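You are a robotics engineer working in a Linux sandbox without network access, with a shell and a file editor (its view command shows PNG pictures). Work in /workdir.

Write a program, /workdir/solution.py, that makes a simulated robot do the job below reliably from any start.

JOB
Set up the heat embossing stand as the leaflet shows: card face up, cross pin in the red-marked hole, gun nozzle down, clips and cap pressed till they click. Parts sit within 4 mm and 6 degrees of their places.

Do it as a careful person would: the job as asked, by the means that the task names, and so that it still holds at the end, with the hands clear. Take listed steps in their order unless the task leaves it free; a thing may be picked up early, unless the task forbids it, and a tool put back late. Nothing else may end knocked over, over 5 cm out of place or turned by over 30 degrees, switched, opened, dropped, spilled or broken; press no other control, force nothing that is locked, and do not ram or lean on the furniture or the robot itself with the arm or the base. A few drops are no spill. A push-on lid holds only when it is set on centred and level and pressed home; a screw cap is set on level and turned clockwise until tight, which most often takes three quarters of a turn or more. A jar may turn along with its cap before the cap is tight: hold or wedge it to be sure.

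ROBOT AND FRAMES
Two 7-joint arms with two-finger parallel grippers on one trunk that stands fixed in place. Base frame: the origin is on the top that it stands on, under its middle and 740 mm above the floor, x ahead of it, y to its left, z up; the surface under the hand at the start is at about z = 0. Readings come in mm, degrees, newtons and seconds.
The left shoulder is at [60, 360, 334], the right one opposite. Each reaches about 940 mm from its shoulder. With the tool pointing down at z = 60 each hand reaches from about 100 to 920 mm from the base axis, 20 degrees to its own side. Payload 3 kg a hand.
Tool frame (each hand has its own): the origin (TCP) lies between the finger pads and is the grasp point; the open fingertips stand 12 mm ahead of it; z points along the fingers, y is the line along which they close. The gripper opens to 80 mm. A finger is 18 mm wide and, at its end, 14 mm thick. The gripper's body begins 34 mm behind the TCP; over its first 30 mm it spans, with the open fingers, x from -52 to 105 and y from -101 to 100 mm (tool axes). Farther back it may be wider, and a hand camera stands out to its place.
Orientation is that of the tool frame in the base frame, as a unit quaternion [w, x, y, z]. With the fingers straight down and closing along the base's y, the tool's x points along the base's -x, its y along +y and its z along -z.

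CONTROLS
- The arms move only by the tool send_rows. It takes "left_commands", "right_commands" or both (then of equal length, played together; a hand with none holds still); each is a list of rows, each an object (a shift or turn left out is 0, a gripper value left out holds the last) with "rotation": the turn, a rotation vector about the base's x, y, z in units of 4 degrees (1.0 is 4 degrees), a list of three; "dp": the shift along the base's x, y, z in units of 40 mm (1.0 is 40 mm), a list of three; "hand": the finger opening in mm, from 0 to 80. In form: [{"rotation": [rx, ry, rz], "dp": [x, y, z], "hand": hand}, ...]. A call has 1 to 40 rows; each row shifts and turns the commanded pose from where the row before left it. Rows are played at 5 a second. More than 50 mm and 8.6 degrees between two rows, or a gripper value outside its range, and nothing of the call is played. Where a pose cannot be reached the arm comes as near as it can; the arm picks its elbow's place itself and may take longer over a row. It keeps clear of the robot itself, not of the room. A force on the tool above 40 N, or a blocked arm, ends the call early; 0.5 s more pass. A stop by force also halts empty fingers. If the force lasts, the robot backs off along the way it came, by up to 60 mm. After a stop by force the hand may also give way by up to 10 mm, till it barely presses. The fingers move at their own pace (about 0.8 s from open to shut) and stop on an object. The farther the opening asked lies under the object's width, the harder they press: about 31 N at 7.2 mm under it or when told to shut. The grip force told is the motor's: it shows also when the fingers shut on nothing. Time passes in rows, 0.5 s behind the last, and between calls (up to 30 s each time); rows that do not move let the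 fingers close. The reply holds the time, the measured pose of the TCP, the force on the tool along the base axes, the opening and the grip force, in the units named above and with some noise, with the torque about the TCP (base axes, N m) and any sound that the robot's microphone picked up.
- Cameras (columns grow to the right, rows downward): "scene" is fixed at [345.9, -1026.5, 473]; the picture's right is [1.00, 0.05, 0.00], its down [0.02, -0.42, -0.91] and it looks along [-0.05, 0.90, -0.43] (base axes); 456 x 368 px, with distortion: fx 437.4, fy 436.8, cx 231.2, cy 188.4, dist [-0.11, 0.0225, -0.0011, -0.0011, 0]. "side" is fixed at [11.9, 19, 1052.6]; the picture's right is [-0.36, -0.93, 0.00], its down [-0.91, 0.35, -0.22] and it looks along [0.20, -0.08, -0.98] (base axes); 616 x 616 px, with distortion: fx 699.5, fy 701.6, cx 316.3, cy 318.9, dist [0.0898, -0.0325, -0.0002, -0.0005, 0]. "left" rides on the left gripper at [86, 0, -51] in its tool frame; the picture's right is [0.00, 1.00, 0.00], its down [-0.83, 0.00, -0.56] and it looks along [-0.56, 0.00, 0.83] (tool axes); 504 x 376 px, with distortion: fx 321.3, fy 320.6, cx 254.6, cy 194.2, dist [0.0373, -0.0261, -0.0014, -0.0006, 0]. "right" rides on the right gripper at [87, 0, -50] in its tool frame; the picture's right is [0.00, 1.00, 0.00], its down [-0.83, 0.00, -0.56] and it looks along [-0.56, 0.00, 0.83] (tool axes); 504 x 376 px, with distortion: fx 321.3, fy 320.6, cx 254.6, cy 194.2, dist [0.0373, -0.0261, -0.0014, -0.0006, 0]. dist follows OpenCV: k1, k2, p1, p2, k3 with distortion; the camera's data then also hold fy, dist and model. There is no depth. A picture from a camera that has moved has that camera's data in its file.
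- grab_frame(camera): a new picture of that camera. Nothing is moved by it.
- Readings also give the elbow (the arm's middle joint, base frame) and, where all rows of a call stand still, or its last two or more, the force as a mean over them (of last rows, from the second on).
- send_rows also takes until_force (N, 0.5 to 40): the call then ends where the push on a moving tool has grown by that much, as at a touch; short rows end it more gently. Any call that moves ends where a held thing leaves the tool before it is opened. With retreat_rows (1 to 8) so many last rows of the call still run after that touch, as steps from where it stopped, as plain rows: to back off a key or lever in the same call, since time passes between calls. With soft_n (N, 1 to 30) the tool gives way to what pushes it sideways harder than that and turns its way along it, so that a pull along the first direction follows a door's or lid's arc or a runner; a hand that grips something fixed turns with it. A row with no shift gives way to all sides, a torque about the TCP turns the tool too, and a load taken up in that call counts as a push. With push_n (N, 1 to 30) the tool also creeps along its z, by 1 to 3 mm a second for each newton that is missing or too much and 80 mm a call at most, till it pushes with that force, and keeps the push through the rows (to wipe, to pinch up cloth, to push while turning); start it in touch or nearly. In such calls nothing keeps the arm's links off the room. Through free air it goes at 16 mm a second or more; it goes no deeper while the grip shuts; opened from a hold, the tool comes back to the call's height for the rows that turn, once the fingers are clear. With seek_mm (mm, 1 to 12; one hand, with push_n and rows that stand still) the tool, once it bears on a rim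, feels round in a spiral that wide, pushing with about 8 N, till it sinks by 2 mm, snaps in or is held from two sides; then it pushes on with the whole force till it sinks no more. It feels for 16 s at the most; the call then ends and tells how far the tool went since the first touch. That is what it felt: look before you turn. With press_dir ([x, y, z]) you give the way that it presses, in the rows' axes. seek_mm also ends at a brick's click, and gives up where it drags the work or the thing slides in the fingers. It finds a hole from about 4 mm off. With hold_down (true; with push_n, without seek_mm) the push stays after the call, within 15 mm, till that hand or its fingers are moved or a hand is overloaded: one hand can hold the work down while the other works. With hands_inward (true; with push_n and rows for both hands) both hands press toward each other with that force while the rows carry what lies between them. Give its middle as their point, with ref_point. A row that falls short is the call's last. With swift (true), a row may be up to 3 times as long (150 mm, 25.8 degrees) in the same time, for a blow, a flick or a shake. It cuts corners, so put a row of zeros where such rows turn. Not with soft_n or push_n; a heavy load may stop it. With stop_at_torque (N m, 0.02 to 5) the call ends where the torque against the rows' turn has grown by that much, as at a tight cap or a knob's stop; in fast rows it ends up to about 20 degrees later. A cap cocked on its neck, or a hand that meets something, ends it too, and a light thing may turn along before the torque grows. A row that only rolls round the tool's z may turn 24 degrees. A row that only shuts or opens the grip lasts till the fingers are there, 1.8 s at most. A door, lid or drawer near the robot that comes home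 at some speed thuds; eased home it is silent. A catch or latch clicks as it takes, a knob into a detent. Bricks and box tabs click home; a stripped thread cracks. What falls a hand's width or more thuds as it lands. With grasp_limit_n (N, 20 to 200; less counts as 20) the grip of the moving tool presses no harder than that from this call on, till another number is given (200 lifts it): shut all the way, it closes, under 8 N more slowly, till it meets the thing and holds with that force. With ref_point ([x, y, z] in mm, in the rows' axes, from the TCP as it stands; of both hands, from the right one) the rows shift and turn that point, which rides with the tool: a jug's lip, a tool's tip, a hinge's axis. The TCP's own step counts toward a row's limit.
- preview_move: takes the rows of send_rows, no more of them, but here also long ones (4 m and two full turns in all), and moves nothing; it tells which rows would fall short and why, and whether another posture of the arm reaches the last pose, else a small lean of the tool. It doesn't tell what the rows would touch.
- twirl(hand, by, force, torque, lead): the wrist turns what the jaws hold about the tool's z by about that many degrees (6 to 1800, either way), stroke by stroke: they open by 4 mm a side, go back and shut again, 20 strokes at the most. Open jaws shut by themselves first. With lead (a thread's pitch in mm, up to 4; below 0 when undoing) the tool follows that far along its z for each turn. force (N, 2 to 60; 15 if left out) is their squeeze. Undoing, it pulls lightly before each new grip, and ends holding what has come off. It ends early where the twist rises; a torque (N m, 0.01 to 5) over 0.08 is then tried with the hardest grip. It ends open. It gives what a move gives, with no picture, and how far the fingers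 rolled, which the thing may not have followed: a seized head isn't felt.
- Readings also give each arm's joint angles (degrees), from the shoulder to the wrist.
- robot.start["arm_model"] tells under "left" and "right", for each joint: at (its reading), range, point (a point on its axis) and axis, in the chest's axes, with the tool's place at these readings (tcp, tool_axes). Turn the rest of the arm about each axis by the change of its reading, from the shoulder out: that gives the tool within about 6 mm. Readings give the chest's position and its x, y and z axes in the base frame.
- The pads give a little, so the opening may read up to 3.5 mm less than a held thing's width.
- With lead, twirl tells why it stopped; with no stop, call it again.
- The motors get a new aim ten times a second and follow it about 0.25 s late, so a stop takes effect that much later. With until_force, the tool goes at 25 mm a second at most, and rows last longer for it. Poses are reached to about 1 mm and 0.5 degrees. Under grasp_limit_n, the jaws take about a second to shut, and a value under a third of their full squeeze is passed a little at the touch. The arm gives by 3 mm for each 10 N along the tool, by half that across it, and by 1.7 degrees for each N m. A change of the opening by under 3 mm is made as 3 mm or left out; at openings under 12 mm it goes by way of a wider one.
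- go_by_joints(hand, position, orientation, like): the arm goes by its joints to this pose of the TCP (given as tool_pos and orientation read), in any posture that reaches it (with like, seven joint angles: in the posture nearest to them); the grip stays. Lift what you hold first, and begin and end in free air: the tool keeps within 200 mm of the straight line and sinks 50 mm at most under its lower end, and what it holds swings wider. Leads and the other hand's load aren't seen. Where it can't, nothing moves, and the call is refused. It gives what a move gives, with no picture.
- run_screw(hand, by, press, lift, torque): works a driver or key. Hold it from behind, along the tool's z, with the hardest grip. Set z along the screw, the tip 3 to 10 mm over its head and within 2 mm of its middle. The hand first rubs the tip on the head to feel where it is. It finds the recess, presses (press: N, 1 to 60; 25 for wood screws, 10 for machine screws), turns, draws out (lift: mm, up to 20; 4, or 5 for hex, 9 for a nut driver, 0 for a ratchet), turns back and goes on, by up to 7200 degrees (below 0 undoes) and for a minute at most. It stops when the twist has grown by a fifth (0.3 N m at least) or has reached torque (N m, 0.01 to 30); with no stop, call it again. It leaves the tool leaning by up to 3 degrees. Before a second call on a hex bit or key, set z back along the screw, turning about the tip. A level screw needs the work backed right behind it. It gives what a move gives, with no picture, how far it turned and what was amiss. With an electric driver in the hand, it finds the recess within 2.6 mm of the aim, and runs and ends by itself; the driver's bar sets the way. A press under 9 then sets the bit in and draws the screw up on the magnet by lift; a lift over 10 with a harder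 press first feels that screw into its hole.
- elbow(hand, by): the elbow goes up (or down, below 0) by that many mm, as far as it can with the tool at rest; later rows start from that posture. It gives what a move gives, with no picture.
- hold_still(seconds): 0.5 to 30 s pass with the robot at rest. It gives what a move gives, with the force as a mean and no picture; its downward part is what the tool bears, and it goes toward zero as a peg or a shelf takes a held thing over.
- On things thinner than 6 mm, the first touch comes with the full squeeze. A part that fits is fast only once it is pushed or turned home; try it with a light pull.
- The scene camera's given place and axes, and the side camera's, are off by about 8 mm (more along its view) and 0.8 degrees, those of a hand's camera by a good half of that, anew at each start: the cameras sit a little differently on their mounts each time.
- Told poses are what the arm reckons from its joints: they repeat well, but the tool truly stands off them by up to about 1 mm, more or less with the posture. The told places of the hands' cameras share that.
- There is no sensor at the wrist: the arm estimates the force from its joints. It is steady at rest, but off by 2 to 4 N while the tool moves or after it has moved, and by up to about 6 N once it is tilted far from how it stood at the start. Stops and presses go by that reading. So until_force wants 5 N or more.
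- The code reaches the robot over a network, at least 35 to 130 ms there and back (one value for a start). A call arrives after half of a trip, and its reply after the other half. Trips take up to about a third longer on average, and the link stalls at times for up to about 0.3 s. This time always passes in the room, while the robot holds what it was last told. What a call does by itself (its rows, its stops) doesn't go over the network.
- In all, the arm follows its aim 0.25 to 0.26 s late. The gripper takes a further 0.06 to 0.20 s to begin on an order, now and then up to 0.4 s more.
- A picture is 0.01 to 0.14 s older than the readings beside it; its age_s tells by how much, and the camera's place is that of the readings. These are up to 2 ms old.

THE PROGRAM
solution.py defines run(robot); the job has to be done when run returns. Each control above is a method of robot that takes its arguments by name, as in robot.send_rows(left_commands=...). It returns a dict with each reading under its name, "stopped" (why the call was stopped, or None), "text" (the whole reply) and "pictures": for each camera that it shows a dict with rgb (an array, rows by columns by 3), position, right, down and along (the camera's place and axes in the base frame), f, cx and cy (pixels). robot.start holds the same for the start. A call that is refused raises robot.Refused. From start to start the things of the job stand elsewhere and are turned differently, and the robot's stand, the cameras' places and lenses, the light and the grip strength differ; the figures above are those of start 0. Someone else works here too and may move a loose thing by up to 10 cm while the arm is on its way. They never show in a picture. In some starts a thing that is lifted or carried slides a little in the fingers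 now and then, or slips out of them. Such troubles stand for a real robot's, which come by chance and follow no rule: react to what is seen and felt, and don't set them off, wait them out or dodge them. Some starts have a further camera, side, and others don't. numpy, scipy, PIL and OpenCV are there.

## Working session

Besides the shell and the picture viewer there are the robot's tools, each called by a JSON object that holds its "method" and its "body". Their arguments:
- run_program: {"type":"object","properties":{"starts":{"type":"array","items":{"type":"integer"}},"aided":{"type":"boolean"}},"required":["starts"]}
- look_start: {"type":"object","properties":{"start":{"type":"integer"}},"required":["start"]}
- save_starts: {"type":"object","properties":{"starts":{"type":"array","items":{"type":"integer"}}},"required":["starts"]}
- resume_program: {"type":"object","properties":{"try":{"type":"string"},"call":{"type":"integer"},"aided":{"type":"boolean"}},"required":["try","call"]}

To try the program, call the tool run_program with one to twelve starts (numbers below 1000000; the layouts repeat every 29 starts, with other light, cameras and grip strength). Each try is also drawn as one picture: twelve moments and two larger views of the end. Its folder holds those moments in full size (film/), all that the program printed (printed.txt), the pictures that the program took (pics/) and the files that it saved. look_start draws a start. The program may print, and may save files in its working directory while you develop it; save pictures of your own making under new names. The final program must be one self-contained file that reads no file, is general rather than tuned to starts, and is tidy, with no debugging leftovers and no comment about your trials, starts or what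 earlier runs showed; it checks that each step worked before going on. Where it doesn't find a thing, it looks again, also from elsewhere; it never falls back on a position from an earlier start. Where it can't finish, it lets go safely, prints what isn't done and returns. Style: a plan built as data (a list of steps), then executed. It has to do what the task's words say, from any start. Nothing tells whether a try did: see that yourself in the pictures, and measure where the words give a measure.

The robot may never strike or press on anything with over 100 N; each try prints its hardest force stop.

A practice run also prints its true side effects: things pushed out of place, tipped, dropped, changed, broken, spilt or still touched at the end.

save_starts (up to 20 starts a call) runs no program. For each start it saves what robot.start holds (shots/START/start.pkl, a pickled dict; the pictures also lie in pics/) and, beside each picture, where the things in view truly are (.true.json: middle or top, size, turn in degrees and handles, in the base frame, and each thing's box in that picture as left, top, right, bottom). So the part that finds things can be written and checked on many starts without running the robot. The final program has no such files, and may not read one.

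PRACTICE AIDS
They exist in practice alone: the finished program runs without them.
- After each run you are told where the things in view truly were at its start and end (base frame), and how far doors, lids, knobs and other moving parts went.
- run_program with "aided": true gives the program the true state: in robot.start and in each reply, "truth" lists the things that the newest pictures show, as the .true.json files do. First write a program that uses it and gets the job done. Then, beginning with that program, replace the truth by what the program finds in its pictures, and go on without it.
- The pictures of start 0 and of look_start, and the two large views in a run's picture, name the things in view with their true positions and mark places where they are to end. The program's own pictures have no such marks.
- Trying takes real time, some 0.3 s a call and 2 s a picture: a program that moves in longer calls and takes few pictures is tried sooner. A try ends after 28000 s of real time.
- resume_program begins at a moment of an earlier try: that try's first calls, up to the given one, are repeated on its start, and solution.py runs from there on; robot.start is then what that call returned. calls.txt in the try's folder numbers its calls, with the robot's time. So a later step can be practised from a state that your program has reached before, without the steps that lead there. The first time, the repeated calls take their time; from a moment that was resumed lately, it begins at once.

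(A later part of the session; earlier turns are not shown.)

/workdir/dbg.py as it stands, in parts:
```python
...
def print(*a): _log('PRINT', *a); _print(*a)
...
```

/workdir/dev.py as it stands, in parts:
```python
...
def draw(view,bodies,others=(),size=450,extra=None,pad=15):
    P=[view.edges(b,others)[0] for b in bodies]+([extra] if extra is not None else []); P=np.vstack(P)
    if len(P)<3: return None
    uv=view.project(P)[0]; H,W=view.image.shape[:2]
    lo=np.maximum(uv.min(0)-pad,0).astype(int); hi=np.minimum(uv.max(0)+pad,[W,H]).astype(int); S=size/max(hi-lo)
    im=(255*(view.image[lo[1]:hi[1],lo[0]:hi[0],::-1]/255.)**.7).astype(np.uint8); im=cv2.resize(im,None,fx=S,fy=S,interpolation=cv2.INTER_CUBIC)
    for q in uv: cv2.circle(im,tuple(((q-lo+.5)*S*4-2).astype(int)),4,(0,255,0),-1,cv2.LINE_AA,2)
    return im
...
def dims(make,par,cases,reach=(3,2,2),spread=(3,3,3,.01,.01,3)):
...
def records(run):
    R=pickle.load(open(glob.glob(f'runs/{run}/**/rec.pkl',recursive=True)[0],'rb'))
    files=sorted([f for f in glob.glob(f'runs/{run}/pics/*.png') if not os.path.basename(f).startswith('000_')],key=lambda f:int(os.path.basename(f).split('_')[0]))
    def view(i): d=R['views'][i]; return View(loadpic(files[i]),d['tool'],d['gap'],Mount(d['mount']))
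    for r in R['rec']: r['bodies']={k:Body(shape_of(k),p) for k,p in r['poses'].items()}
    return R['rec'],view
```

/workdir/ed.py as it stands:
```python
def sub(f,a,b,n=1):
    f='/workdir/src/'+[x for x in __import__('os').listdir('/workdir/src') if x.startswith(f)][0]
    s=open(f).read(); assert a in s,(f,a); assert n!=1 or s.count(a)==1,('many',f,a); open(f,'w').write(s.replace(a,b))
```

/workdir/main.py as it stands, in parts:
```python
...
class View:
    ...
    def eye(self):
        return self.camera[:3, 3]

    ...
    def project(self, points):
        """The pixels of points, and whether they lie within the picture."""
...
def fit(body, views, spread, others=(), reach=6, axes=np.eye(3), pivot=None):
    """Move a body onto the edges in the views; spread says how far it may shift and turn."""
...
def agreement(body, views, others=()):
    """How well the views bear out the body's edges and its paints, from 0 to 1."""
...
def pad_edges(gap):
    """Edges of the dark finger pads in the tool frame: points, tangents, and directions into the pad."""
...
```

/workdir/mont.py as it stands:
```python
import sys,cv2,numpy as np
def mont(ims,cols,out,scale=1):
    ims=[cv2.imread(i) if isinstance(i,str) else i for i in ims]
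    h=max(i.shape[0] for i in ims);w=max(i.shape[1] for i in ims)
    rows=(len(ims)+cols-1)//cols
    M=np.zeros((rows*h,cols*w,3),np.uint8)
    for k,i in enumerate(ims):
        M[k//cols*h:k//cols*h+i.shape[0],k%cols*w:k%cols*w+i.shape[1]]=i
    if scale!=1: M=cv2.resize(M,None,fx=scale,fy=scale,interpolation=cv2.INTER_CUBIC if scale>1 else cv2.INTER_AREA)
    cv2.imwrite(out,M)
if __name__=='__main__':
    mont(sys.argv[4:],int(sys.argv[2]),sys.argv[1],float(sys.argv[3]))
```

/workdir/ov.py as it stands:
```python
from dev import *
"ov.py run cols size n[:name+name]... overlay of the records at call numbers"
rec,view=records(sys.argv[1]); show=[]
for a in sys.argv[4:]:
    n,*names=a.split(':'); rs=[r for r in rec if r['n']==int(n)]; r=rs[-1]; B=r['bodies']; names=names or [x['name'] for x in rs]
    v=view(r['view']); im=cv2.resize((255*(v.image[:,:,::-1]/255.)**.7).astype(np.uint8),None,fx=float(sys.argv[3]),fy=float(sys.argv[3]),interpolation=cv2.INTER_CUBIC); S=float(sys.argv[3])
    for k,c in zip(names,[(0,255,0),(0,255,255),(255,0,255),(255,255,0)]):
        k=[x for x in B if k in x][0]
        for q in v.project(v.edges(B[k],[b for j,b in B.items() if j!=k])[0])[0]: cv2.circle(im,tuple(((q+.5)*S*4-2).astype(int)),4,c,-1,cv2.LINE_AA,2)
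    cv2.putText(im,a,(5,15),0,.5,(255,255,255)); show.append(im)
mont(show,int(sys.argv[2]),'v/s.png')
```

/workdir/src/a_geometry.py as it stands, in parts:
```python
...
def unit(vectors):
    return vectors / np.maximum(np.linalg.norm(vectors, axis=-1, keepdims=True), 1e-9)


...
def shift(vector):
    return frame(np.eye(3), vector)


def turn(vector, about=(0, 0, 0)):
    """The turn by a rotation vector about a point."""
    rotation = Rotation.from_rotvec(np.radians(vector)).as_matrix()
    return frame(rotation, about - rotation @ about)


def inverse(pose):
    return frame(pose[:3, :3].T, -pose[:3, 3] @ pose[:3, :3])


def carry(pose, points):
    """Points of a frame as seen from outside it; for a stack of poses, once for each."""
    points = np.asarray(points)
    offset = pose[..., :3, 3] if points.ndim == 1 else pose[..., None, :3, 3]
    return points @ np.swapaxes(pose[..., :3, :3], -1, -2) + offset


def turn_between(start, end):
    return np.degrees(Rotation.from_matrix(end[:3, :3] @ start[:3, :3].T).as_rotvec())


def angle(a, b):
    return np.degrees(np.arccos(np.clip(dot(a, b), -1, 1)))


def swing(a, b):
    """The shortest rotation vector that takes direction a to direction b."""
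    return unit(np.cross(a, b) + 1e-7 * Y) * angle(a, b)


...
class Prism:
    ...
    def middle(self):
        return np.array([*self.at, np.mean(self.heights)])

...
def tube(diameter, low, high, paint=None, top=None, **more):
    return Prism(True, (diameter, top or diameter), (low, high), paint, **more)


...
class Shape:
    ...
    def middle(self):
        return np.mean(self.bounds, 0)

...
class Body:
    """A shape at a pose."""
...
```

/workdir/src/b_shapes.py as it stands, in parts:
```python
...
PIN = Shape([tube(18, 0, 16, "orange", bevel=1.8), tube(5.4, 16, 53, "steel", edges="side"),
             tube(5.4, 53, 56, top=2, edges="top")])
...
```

```bash
cd /workdir && grep -v '\] find' runs/018_start1/log.txt
```

```text
[39 56] leg column right [490. 85. 145.] tilt 0 cam -90 -> [478. -65. 159.] tilt 0 cam -90 0.6s
[45 96] refine column e[0.1 0.6 -1.6] lean 0.0/0 yaw 0.5/-90 0.68 13
[45 96] leg column right [490. 86. 144.] tilt 0 cam -90 -> [478. -65. 159.] tilt 0 cam -90 0.6s
[52 105] shut 19.9 [36. 27. 11. 112. -8. 42. -40.] [531. 0. 42. -45.]
[55 108] load column e[0.6 -0. -1.9] lean 0.2/0 yaw 0.3/-90 0.73
[55 108] track base e[0.4 -0.1 -0.6] lean 0.0/0 yaw -0.1/-90 0.56
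[57 111] settle [-0.1 -0. 0.4] [25. 6. 10. 134. -1. 40. -54.] [429. 0. 41. -55.]
[58 115] short -1.2
[62 119] refine column e[0.7 0.2 -1.4] lean 0.0/0 yaw 1.5/-90 0.80 1
[62 119] leg pin right [405. -310. 27.] tilt 16 cam -89 -> [472. -92. 114.] tilt 56 cam -76 201.3s
[64 119] preview_move right hand would fall short = row 25, 26, 27 (row 25: the arm would meet the robot's body; short by 10.0 mm and 0.0 degrees; another posture of the arm reaches the last pose)
[64 119] leg pin right [405. -310. 27.] tilt 16 cam 91 -> [472. -92. 114.] tilt 56 cam 104 204.4s
[66 119] preview_move right hand would fall short = row 21, 22 (row 21: the arm would meet the robot's body; short by 12.0 mm and 0.0 degrees; another posture of the arm reaches the last pose)
[66 119] leg pin right [405. -310. 27.] tilt 16 cam -89 -> [472. -92. 114.] tilt 56 cam -76 207.4s
[68 119] preview_move right hand would fall short = row 25, 26, 27 (row 25: the arm would meet the robot's body; short by 10.0 mm and 0.0 degrees; another posture of the arm reaches the last pose)
[68 119] leg pin right [405. -310. 27.] tilt 16 cam 91 -> [472. -92. 114.] tilt 56 cam 104 200.8s
[70 119] preview_move right hand would fall short = row 21, 22 (row 21: the arm would meet the robot's body; short by 12.0 mm and 0.0 degrees; another posture of the arm reaches the last pose)
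[70 119] leg pin right [405. -310. 27.] tilt 16 cam -89 -> [292. -49. 27.] tilt 16 cam -1 STAGE 193.9s
[75 276] refine pin e[-0.3 -0.4 -0. ] lean 90.0/91 0.60 13
[75 276] leg pin right [405. -311. 27.] tilt 16 cam -89 -> [292. -49. 27.] tilt 16 cam -1 STAGE 179.9s
[81 313] shut 16.3 [27. 17. -12. 154. 90. 17. -164.] [266. 28. 0. -109.]
[84 318] load pin e[0.2 0.2 -1.5] lean 90.1/91 0.45
[88 322] settle [0.4 -0.3 0.2] [53. 17. -1. 147. 18. 31. -144.] [359. 10. 31. -136.]
[89 325] short -1.2
[93 329] refine pin e[-1.2 -1.3 -2. ] lean 90.0/91 0.57 1
[93 329] leg pin left [294. -49. 25.] tilt 20 cam -177 -> [478. -95. 118.] tilt 22 cam 95 30.2s
[99 371] refine pin e[-0.4 0.2 -1.3] lean 90.0/91 0.58 2
[99 371] leg pin left [294. -49. 25.] tilt 25 cam 178 -> [477. -94. 117.] tilt 29 cam 98 32.1s
[105 408] shut 16.3 [32. 31. 22. 130. 14. 37. 39.] [449. 23. 41. 38.]
[108 415] load pin e[1.3 -1.3 -5.4] lean 96.2/91 0.63
[108 415] track column e[-1.1 -0.4 -1.3] lean 0.3/0 yaw 2.0/-90 0.50
[111 418] settle [-0.1 -0.3 0.3] [43. 46. 19. 84. -41. 80. -8.] [629. 27. 75. -17.]
[112 421] feel touch [0.4 -32.4 0.1] F [-0.1, -0.1, 1.4] gap 16.3
[113 426] wiggle [475.9 -124.4 119.3] [0.4, -4.8, 1.9]
[114 427] feel touch [0.4 -32. -0.7] F [-0.4, -1.3, 0.3] gap 16.3
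[114 427] short 30.0
[117 429] load pin e[1.3 -0.6 -5.8] lean 92.8/98 0.69
[117 429] track column e[-0.9 -0.2 -1.3] lean 1.1/0 yaw 1.4/-90 0.39
[121 434] settle [0.1 -0.1 0.4] [45. 48. 18. 80. -41. 84. -8.] [641. 29. 80. -16.]
[122 436] feel touch [0.8 -31.4 0. ] F [-0.5, -0.1, -1.0] gap 16.3
[123 441] wiggle [477. -124. 118.4] [0.7, -1.7, 0.9]
[124 442] feel touch [-0. -31.3 -0.1] F [-0.5, 1.4, 0.8] gap 16.3
[124 442] short 29.3
[127 445] load pin e[1.8 -0.2 -6.9] lean 88.7/102 0.71
[127 445] track column e[-0.9 -0.3 -1.3] lean 0.4/0 yaw 1.4/-90 0.56
[129 447] settle [-0.1 -0.1 0.3] [45. 47. 18. 81. -41. 83. -8.] [638. 28. 78. -16.]
[130 450] feel touch [0.5 -31.5 -0.1] F [-0.5, -0.5, 0.6] gap 16.3
[131 454] wiggle [478. -124.1 119.3] [0.1, -2.9, 3.2]
[132 456] feel touch [0.3 -31.2 -0. ] F [-0.6, -2.0, 3.2] gap 16.3
[132 456] short 29.2
[135 458] load pin e[1.3 -0.6 -6.9] lean 90.3/102 0.75
[135 458] track column e[-1. -0.4 -1.3] lean 0.2/0 yaw 1.4/-90 0.56
[137 460] settle [-0.1 -0.3 -0.4] [45. 48. 17. 81. -40. 84. -8.] [639. 28. 79. -15.]
[138 463] feel touch [-0.3 -31.2 0.4] F [-1.4, -1.4, 1.3] gap 16.3
[139 468] wiggle [475. -123.3 119. ] [1.0, -4.1, 2.4]
[140 469] feel touch [-0.4 -30.6 0. ] F [0.0, -2.3, 1.1] gap 16.3
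[140 469] short 28.6
[143 471] load pin e[2.4 -0.5 -7.1] lean 90.5/103 0.75
[143 471] track column e[-1. -0.4 -1.3] lean 0.2/0 yaw 1.4/-90 0.54
[146 475] settle [0.1 -0.1 0.3] [46. 48. 17. 80. -40. 84. -8.] [642. 28. 80. -16.]
[147 477] feel touch [0.5 -31.1 0.9] F [0.8, 0.8, 0.9] gap 16.3
[148 482] wiggle [476.4 -123.2 117.9] [1.0, -3.7, 1.5]
[149 483] feel touch [-0.1 -30.7 0.6] F [0.7, -1.0, 1.9] gap 16.3
[149 483] short 28.7
[152 486] load pin e[1.4 -0.4 -7.7] lean 90.4/104 0.74
[152 486] track column e[-1.2 -0.1 -1.3] lean 0.2/0 yaw 1.4/-90 0.56
[157 491] settle [-0.6 0.3 0.4] [46. 48. 17. 80. -40. 84. -8.] [641. 29. 80. -16.]
[158 493] feel touch [0.7 -31. 0.9] F [-0.7, 0.8, 0.2] gap 16.3
[159 498] wiggle [475.5 -122.7 121. ] [1.7, -1.1, 1.9]
[160 500] feel touch [0.6 -30.4 0.2] F [0.6, -0.9, 1.6] gap 16.3
[160 500] short 28.4
[163 502] load pin e[2.5 -0.6 -9. ] lean 90.2/106 0.77
[163 502] track column e[-1.1 -1. -1.3] lean 0.2/0 yaw 1.3/-90 0.56
[167 506] settle [-0. 0.3 -0.6] [46. 48. 16. 80. -40. 84. -9.] [643. 29. 81. -16.]
[168 509] feel touch [0. -30.7 1.3] F [-1.9, 0.1, 2.1] gap 16.3
[169 514] wiggle [477.7 -122.3 117.3] [1.1, -0.2, 1.9]
[170 515] feel touch [-0. -30.2 -0.5] F [1.7, 0.1, 0.2] gap 16.3
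[170 515] short 28.2
[173 517] load pin e[2.2 -0.6 -9.3] lean 90.3/107 0.76
[173 517] track column e[-1.3 -0.8 -1.3] lean 0.2/0 yaw 1.4/-90 0.59
[176 521] settle [-0.6 -0.1 0.4] [46. 47. 16. 81. -40. 84. -8.] [639. 29. 80. -15.]
[177 523] feel touch [0.9 -30.8 0.3] F [0.8, 3.6, -0.4] gap 16.3
[178 528] wiggle [474. -121.6 122.2] [3.7, -4.0, 2.2]
[179 530] feel touch [-0.5 -29.9 0.4] F [2.4, -2.3, 3.0] gap 16.3
[179 530] short 27.9
[182 532] load pin e[2.7 -0.4 -9.2] lean 90.5/109 0.75
[182 532] track column e[-1.1 -0.8 -1.3] lean 0.3/0 yaw 1.4/-90 0.51
[183 533] settle [-0.1 0.2 0.2] [47. 48. 16. 79. -40. 86. -9.] [645. 29. 82. -16.]
[184 535] feel touch [0.6 -30.4 0.9] F [0.3, -0.2, 1.9] gap 16.3
[185 540] wiggle [478.4 -120.9 121.1] [1.4, -0.9, 0.3]
[186 542] feel touch [0.1 -29.8 0.3] F [1.8, 0.3, 0.1] gap 16.3
[186 542] short 27.8
[189 544] load pin e[2.8 -0.7 -10.6] lean 90.6/111 0.70
[189 544] track column e[-1.2 -0.6 -1.3] lean 0.2/0 yaw 1.4/-90 0.62
[192 547] settle [-0.5 0.1 0.2] [47. 48. 16. 80. -40. 85. -8.] [642. 29. 81. -15.]
[193 550] feel touch [0.5 -30.5 0.1] F [-0.6, -0.6, -0.6] gap 16.3
[194 555] wiggle [473.8 -120.3 117.4] [3.0, -3.0, -0.7]
[195 556] feel touch [-0.1 -29.4 -0.3] F [0.5, -0.9, 0.6] gap 16.3
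[196 561] wiggle [473.4 -118.5 117.3] [1.2, -2.3, 0.1]
[197 564] feel touch [-3.1 -3.3 0.1] F [-3.1, 1.8, 0.7] gap 16.3
[197 564] short 1.2
[201 569] PRINT push the pin through the red-marked hole: the pin is not where it was
[201 569] EXC Trouble('the pin is not where it was')
[201 569] cpu 1297.535488886
```

```bash
cd /workdir && python3 ov.py 018_start1 2 1.6 84:pin 108:pin:column 117:pin:column 127:pin:column && ls v/s.png
```

```text
v/s.png
```

View /workdir/v/s.png

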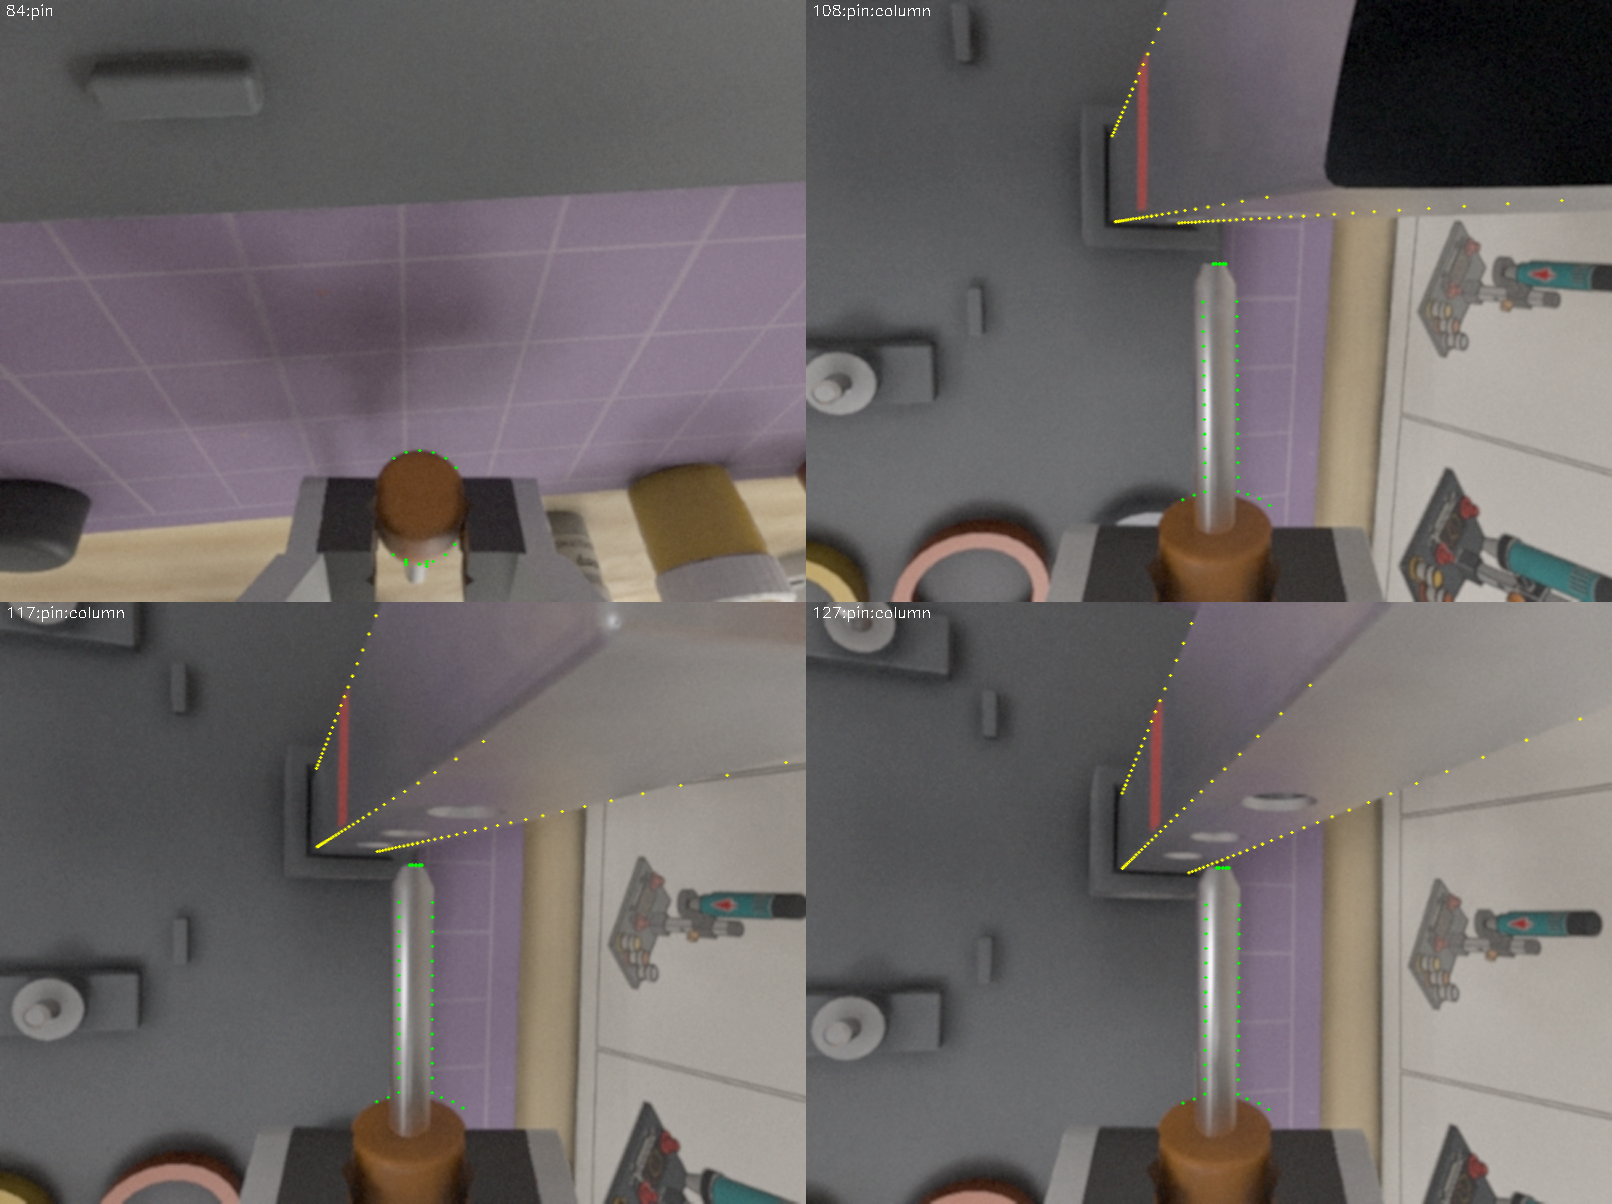

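```bash
cd /workdir && cat > t4.py <<'E'
from dev import *
rec,view=records('018_start1')
for r in rec:
    if r['tag']=='load' and r['name']=='pin' and r['n'] in(84,108,117,189): print(r['n'],[t for t in r['truth'] if 'pin' in t['name'] or 'square' in t['name']])
r=[r for r in rec if r['n']==108][0]; v=view(r['view'])
a=(255*(v.image[140:376,190:330,::-1]/255.)**.7).astype(np.uint8)
r=[r for r in rec if r['n']==189][0]; v=view(r['view'])
b=(255*(v.image[140:376,190:330,::-1]/255.)**.7).astype(np.uint8)
c=(255*(v.image[0:236,190:330,::-1]/255.)**.7).astype(np.uint8)
cv2.imwrite('v/s.png',cv2.resize(np.hstack([a,b,c]),None,fx=4,fy=4,interpolation=cv2.INTER_CUBIC))
E
python3 t4.py; sed -n 60,72p runs/018_start1/calls.txt | cut -c1-250
```

```text
84 [{'name': 'square column', 'centre': [478.0, -65.0, 102.0], 'size': [20.0, 20.0, 158.0], 'yaw': -90.0, 'tilt': 0, 'foot_top_z': [23.0, 181.0]}, {'name': 'cross pin', 'centre': [269.0, -50.0, 34.0], 'size': [18.0, 18.0, 56.0], 'yaw': -95.0, 'tilt': 91, 'foot_top_z': [23.0, 45.0]}]
108 [{'name': 'square column', 'centre': [478.0, -65.0, 102.0], 'size': [20.0, 20.0, 158.0], 'yaw': -90.0, 'tilt': 0, 'foot_top_z': [23.0, 181.0]}, {'name': 'cross pin', 'centre': [479.0, -109.0, 110.0], 'size': [18.0, 18.0, 56.0], 'yaw': 170.0, 'tilt': 91, 'foot_top_z': [100.0, 120.0]}]
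117 [{'name': 'square column', 'centre': [478.0, -65.0, 102.0], 'size': [20.0, 20.0, 158.0], 'yaw': -90.0, 'tilt': 0, 'foot_top_z': [23.0, 181.0]}, {'name': 'cross pin', 'centre': [478.0, -108.0, 114.0], 'size': [18.0, 18.0, 56.0], 'yaw': 130.0, 'tilt': 98, 'foot_top_z': [101.0, 128.0]}]
189 [{'name': 'square column', 'centre': [478.0, -64.0, 102.0], 'size': [20.0, 20.0, 158.0], 'yaw': -90.0, 'tilt': 0, 'foot_top_z': [23.0, 181.0]}, {'name': 'cross pin', 'centre': [478.0, -108.0, 121.0], 'size': [18.0, 18.0, 56.0], 'yaw': 114.0, 'tilt': 111, 'foot_top_z': [102.0, 140.0]}]
60 118.2 s send_rows
61 119.2 s send_rows
62 119.4 s grab_frame
63 149.5 s preview_move
64 149.9 s preview_move
65 180.1 s preview_move
66 180.5 s preview_move
67 210.6 s preview_move
68 211.0 s preview_move
69 241.1 s preview_move
70 241.5 s preview_move
71 271.7 s preview_move
72 272.0 s preview_move
```

View /workdir/v/s.png

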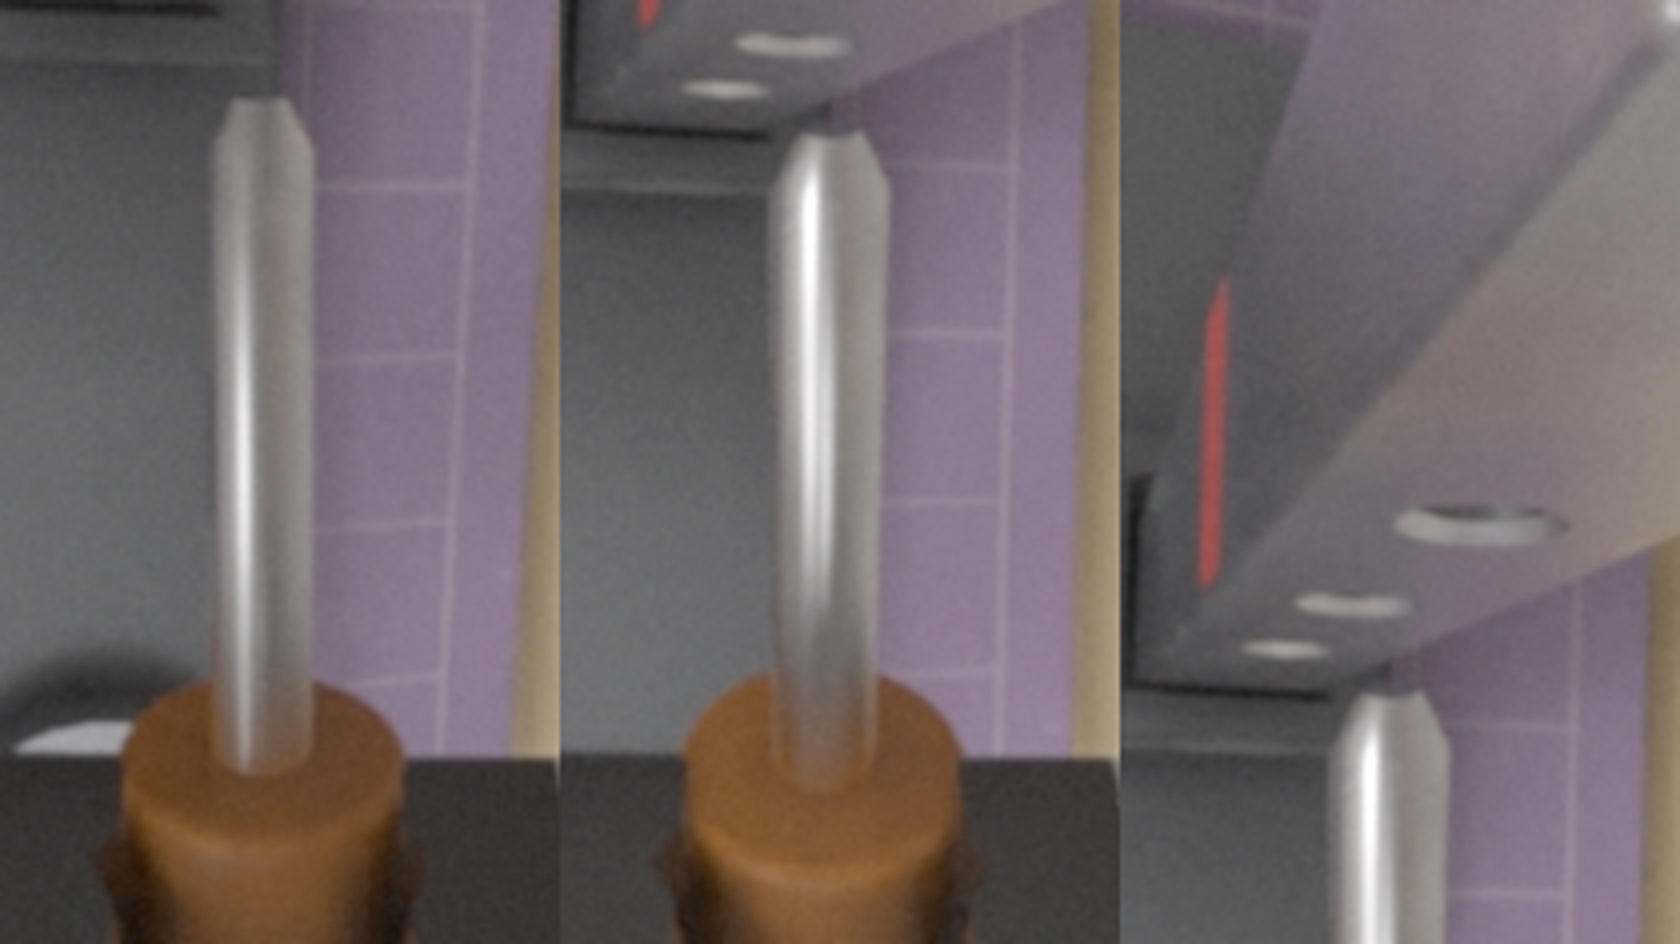

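```bash
cd /workdir && python3 - <<'E'
from ed import sub
sub('b','''PIN = Shape([tube(18, 0, 16, "orange", bevel=1.8), tube(5.4, 16, 53, "steel", edges="side"),
             tube(5.4, 53, 56, top=2, edges="top")])''','''PIN = Shape([tube(18, 0, 16, "orange", bevel=0.8), tube(5.9, 16, 53, "steel", edges="side"),
             tube(5.9, 53, 56, top=3.4, edges="top side")])''')
sub('c','''        best = np.argmax(peaks * contrast[:, 1:-1] * np.exp(-np.square(steps / reach)), 1)
''','''        clearness = contrast[:, 1:-1] / np.sqrt(profile[:, 4:-4].mean(-1) + 10)
        best = np.argmax(peaks * np.tanh(clearness / SAT) * np.exp(-np.square(steps / reach)), 1)
''')
sub('c','''        clear = peak / np.sqrt(profile[rows, best + 4].mean(-1) + 10)
        return offsets, peaks[rows, best] * np.clip((clear - 0.5) / 1.5, 0, 1)''','''        return offsets, peaks[rows, best] * np.clip((clearness[rows, best] - 0.5) / 1.5, 0, 1)''')
sub('c','MODEL_ERROR = 0.35','MODEL_ERROR = 0.35\nSAT = 3')
E
cat > t4.py <<'E'
from dev import *
rec,view=records('018_start1')
cases=[]
for r in rec:
    if r['tag']=='load' and r['name']=='pin' and r['n']>100:
        t=[t for t in r['truth'] if 'pin' in t['name']][0]; v=view(r['view']); B=r['bodies']
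        pose=shift(np.array(t['centre'])+[0,0,-1.3])@turn((t['tilt']-90)*X)@turn(-90*X)@shift(-PIN.middle)
        cases.append((pose,[v],[B['column']],t))
for sat in (100,3,2):
  main.SAT=sat
  for step in (PIN.step,1.5):
    PIN.step=step; out=[]
    for pose,vs,o,t in cases:
        tool=vs[0].tool
        b=fit(Body(PIN,pose),vs,(3,1,3,1,8,2),o,1.5,tool[:3,:3],tool[:3,3])
        out.append(f"{angle(b.pose[:3,2],-Z)-t['tilt']:.1f}/{b.middle[2]-t['centre'][2]:.1f}/{agreement(b,vs,o):.2f}")
    print(sat,round(step,1),*out)
main.SAT=3
ims=[]
for pose,vs,o,t in cases[::3]:
    tool=vs[0].tool; b=fit(Body(PIN,pose),vs,(3,1,3,1,8,2),o,1.5,tool[:3,:3],tool[:3,3]); ims.append(draw(vs[0],[b],o,800))
mont(ims,4,'v/s.png')
E
python3 t4.py
```

```text
100 2.7 0.5/0.1/0.38 -2.6/-1.1/0.68 -0.5/-1.3/0.43 -1.3/-1.9/0.39 -1.0/-1.5/0.41 0.6/-0.7/0.42 -0.3/-0.8/0.37 -0.2/-1.5/0.37 2.0/-0.7/0.41 -2.7/-2.6/0.40
100 1.5 -2.1/-1.2/0.39 -3.3/-2.0/0.46 -0.4/-1.3/0.47 -0.4/-1.3/0.41 -3.8/-2.7/0.47 0.3/-0.9/0.44 -0.4/-1.2/0.44 0.4/-1.0/0.42 2.1/-0.6/0.42 -3.7/-3.1/0.43
3 1.5 -3.5/-3.6/0.63 -3.0/-1.1/0.76 -0.3/-1.5/0.50 -0.1/-1.1/0.42 -5.4/-3.3/0.64 0.3/-0.8/0.45 -0.2/0.4/0.45 0.5/-1.0/0.41 2.1/-0.8/0.43 -3.4/-3.0/0.44
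3 1.5 -3.5/-3.6/0.63 -3.0/-1.1/0.76 -0.3/-1.5/0.50 -0.1/-1.1/0.42 -5.4/-3.3/0.64 0.3/-0.8/0.45 -0.2/0.4/0.45 0.5/-1.0/0.41 2.1/-0.8/0.43 -3.4/-3.0/0.44
2 1.5 -4.0/-2.3/0.68 -3.0/-1.1/0.76 -0.3/-1.5/0.50 -0.1/-1.0/0.42 -6.2/-4.0/0.52 0.2/-0.8/0.45 -0.3/0.5/0.45 0.6/-0.9/0.42 2.2/-0.8/0.43 1.6/-1.1/0.42
2 1.5 -4.0/-2.3/0.68 -3.0/-1.1/0.76 -0.3/-1.5/0.50 -0.1/-1.0/0.42 -6.2/-4.0/0.52 0.2/-0.8/0.45 -0.3/0.5/0.45 0.6/-0.9/0.42 2.2/-0.8/0.43 1.6/-1.1/0.42
```

View /workdir/v/s.png

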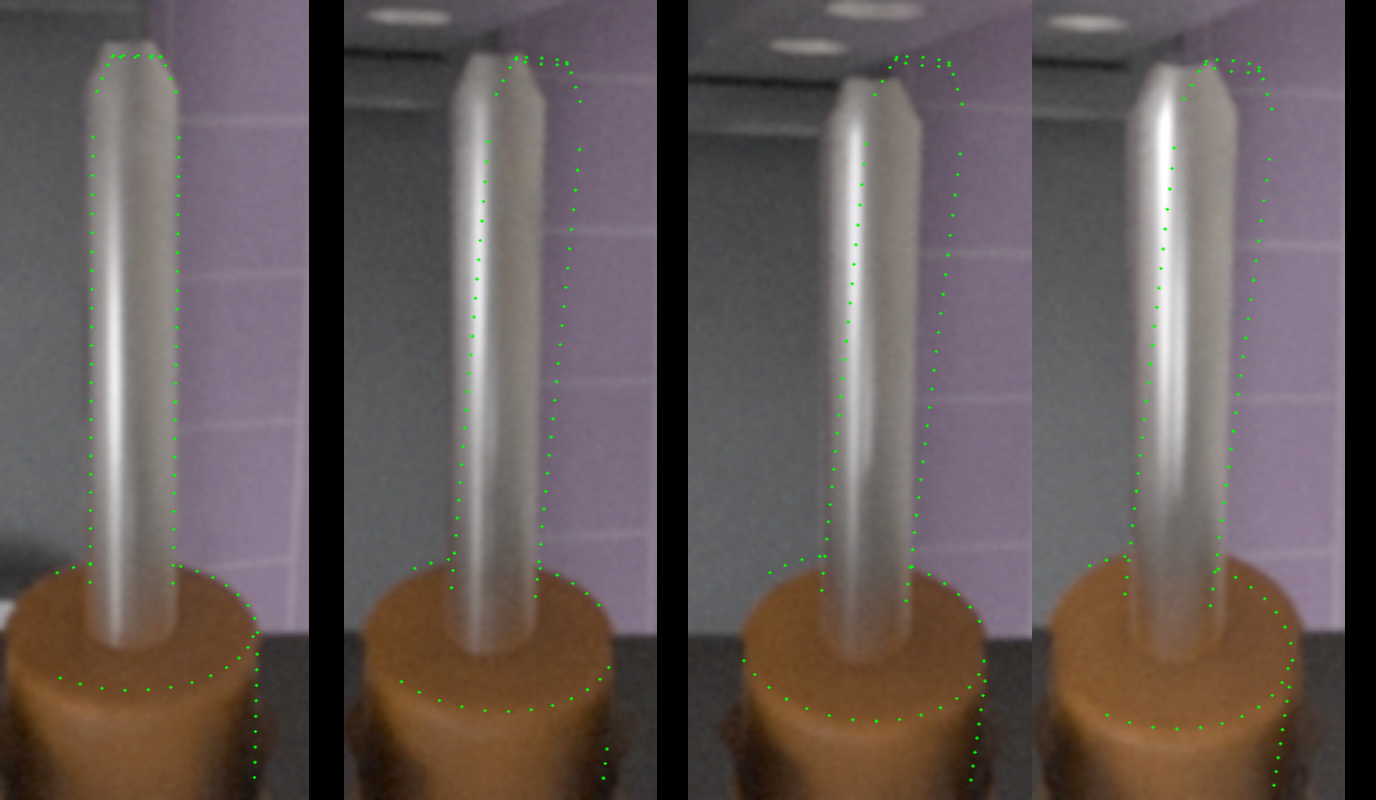

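```bash
cd /workdir && cat > t4.py <<'E'
from dev import *
rec,view=records('018_start1')
cases=[]
for r in rec:
    if r['tag']=='load' and r['name']=='pin' and r['n']>100:
        t=[t for t in r['truth'] if 'pin' in t['name']][0]; v=view(r['view']); B=r['bodies']
        pose=shift(np.array(t['centre'])+[0,0,-1.3])@turn((t['tilt']-90)*X)@turn(-90*X)@shift(-PIN.middle)
        h=inverse(v.tool)@pose; a=h[:3,2]; h=turn(swing(a,unit(a*[1,0,1])),carry(h,PIN.middle))@h; h[1,3]=0
        cases.append((v.tool@h,[v],[B['column']],t))
def make(p):
    s=Shape([tube(p['K'], 0, 16, "orange", bevel=0.8), tube(p['d'], 16, p['c'], "steel", edges="side"),tube(p['d'], p['c'], p['L'], top=p['t'], edges="top side")]); s.step=1.5; return s
if __name__=='__main__':
  for sat in (100,3,2):
    main.SAT=sat
    for step in (2.7,1.5):
      PIN.step=step; out=[]
      for pose,vs,o,t in cases:
        tool=vs[0].tool
        b=fit(Body(PIN,pose),vs,(3,.5,3,.7,8,.7),o,1.5,tool[:3,:3],tool[:3,3])
        out.append(f"{angle(b.pose[:3,2],-Z)-t['tilt']:.1f}/{b.middle[2]-t['centre'][2]:.1f}/{agreement(b,vs,o):.2f}")
      print(sat,round(step,1),*out)
  main.SAT=3
  ims=[]
  for pose,vs,o,t in cases[::3]:
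    tool=vs[0].tool; b=fit(Body(PIN,pose),vs,(3,.5,3,.7,8,.7),o,1.5,tool[:3,:3],tool[:3,3]); ims.append(draw(vs[0],[b],o,800))
  mont(ims,4,'v/s.png')
  dims(make,dict(K=18,d=5.9,c=53,L=56,t=3.4),[c[:3] for c in cases],(3,3,2),(2,2,.7,.3,.3,1))
E
python3 t4.py
```

```text
100 2.7 1.4/-0.0/0.37 -3.4/-1.6/0.71 -3.0/-1.9/0.74 -4.7/-3.1/0.75 -10.0/-6.2/0.44 -8.6/-6.1/0.44 -4.7/-3.1/0.70 -8.5/-6.1/0.40 -8.1/-5.1/0.39 -5.4/-3.4/0.42
100 1.5 -2.3/0.2/0.38 -5.5/-2.6/0.75 -3.3/-2.0/0.77 -10.3/-6.2/0.61 -12.1/-6.9/0.45 -11.4/-7.4/0.47 -12.3/-8.6/0.49 -13.9/-9.4/0.51 -14.2/-9.1/0.50 -12.8/-8.3/0.47
3 2.7 1.3/-0.0/0.37 -4.7/-2.5/0.73 -3.0/-1.9/0.74 -9.7/-6.3/0.43 -10.0/-6.2/0.44 -8.3/-6.1/0.44 -4.8/-3.2/0.70 -7.4/-5.4/0.38 -8.3/-5.0/0.39 -4.9/-3.1/0.42
3 1.5 -2.0/0.2/0.38 -5.5/-2.6/0.75 -3.3/-2.0/0.76 -12.3/-8.4/0.46 -11.9/-7.0/0.46 -11.4/-7.4/0.47 -12.3/-8.6/0.49 -13.9/-9.4/0.50 -13.6/-8.8/0.49 -12.7/-8.3/0.46
2 2.7 1.4/-0.0/0.37 -4.3/-2.3/0.72 -3.0/-1.9/0.74 -9.7/-6.3/0.43 -9.9/-6.1/0.44 -3.2/-2.6/0.38 -4.8/-3.2/0.70 -3.0/-1.8/0.38 -8.3/-5.0/0.39 -5.8/-3.7/0.42
2 1.5 0.2/-0.7/0.40 -5.5/-2.6/0.74 -3.3/-2.0/0.77 -12.3/-8.4/0.46 -12.0/-7.0/0.45 -11.8/-7.5/0.48 -12.4/-8.6/0.49 -13.9/-9.4/0.50 -13.0/-8.4/0.47 -12.7/-8.2/0.46Traceback (most recent call last):
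  File "/workdir/t4.py", line 27, in <module>
    dims(make,dict(K=18,d=5.9,c=53,L=56,t=3.4),[c[:3] for c in cases],(3,3,2),(2,2,.7,.3,.3,1))
    ~~~~^^^^^^^^^^^^^^^^^^^^^^^^^^^^^^^^^^^^^^^^^^^^^^^^^^^^^^^^^^^^^^^^^^^^^^^^^^^^^^^^^^^^^^^
  File "/workdir/dev.py", line 57, in dims
    print('med %.2f'%np.median(abs(np.concatenate(res))),' '.join(f'{k}={par[k]:.2f}±{s:.2f}' for k,s in zip(keys,sd)))
                                   ~~~~~~~~~~~~~~^^^^^
ValueError: need at least one array to concatenate
```

View /workdir/v/s.png

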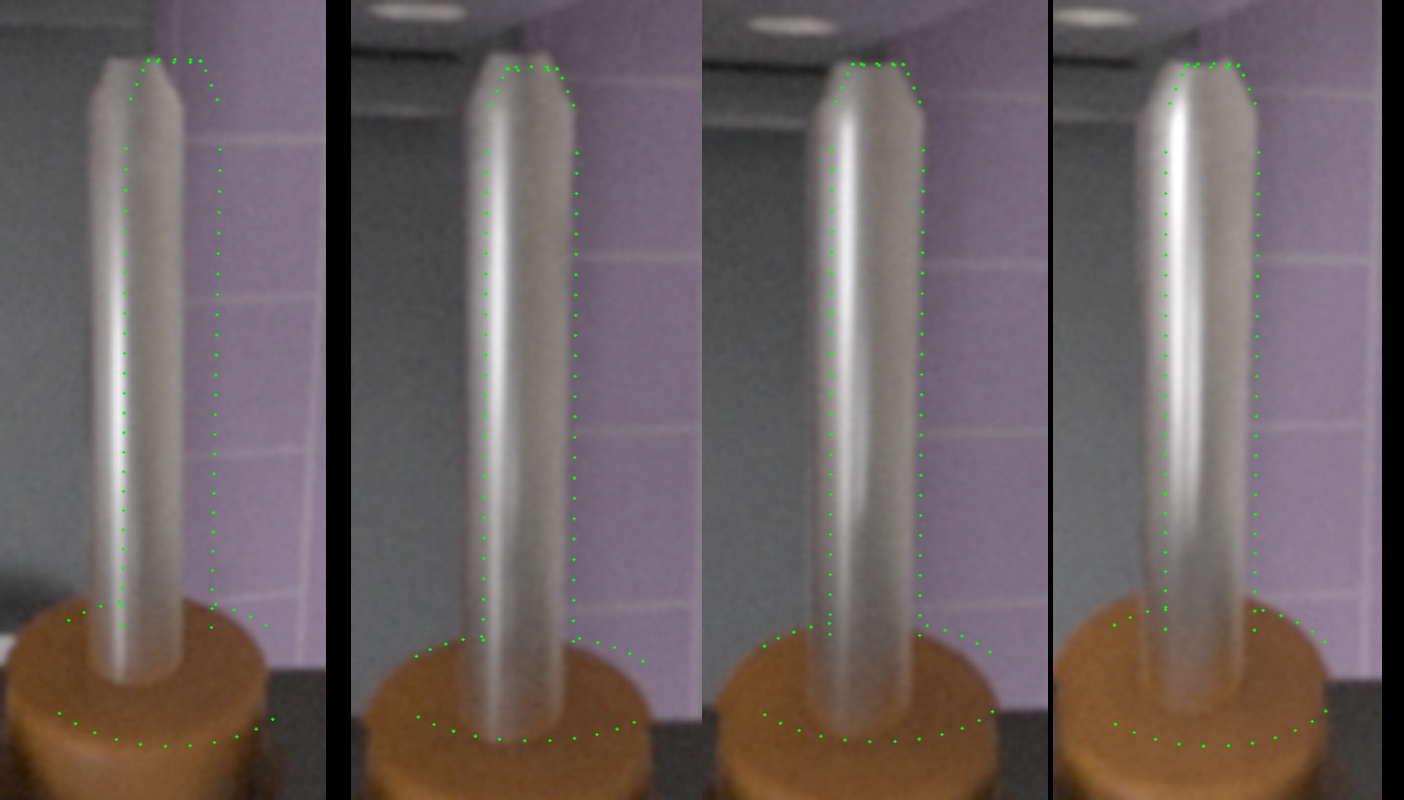

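```bash
cd /workdir && cat > t5.py <<'E'
from dev import *
ims=[]
for run,ns in (('018_start1',(45,55,84,99,108,117)),('017_start1',(53,157,160,128))):
    rec,view=records(run)
    for n in ns:
        rs=[r for r in rec if r['n']==n]
        if not rs: continue
        v=view(rs[0]['view']); P=carry(v.tool,pad_edges(v.gap)[0]); im=(255*(v.image[270:376,60:450,::-1]/255.)**.7).astype(np.uint8); im=cv2.resize(im,None,fx=2,fy=2,interpolation=cv2.INTER_CUBIC)
        for q in v.project(P)[0]: cv2.circle(im,tuple(((q-[60,270]+.5)*8-2).astype(int)),4,(0,255,0),-1,cv2.LINE_AA,2)
        cv2.putText(im,f'{run} {n} {v.gap}',(5,15),0,.5,(255,255,255)); ims.append(im); print(n,v.mount.pose[:3,3],turn_between(np.eye(4),v.mount.pose))
mont(ims,2,'v/s.png')
E
python3 t5.py
```

```text
45 [-2.07 -2.02 -6.47] [-0.04 -0.14 -0.1 ]
55 [-2.07 -2.02 -6.47] [-0.04 -0.14 -0.1 ]
84 [-2.07 -2.02 -6.47] [-0.04 -0.14 -0.1 ]
99 [-0.83 -1.57 16.01] [ 0.08  0.03 -0.47]
108 [-0.83 -1.57 16.01] [ 0.08  0.03 -0.47]
117 [-0.83 -1.57 16.01] [ 0.08  0.03 -0.47]
53 [-0.66 -1.36 16.05] [ 0.1   0.01 -0.47]
160 [-0.66 -1.36 16.05] [ 0.1   0.01 -0.47]
128 [-1.89 -2.07 -6.26] [-0.04 -0.18 -0.12]
```

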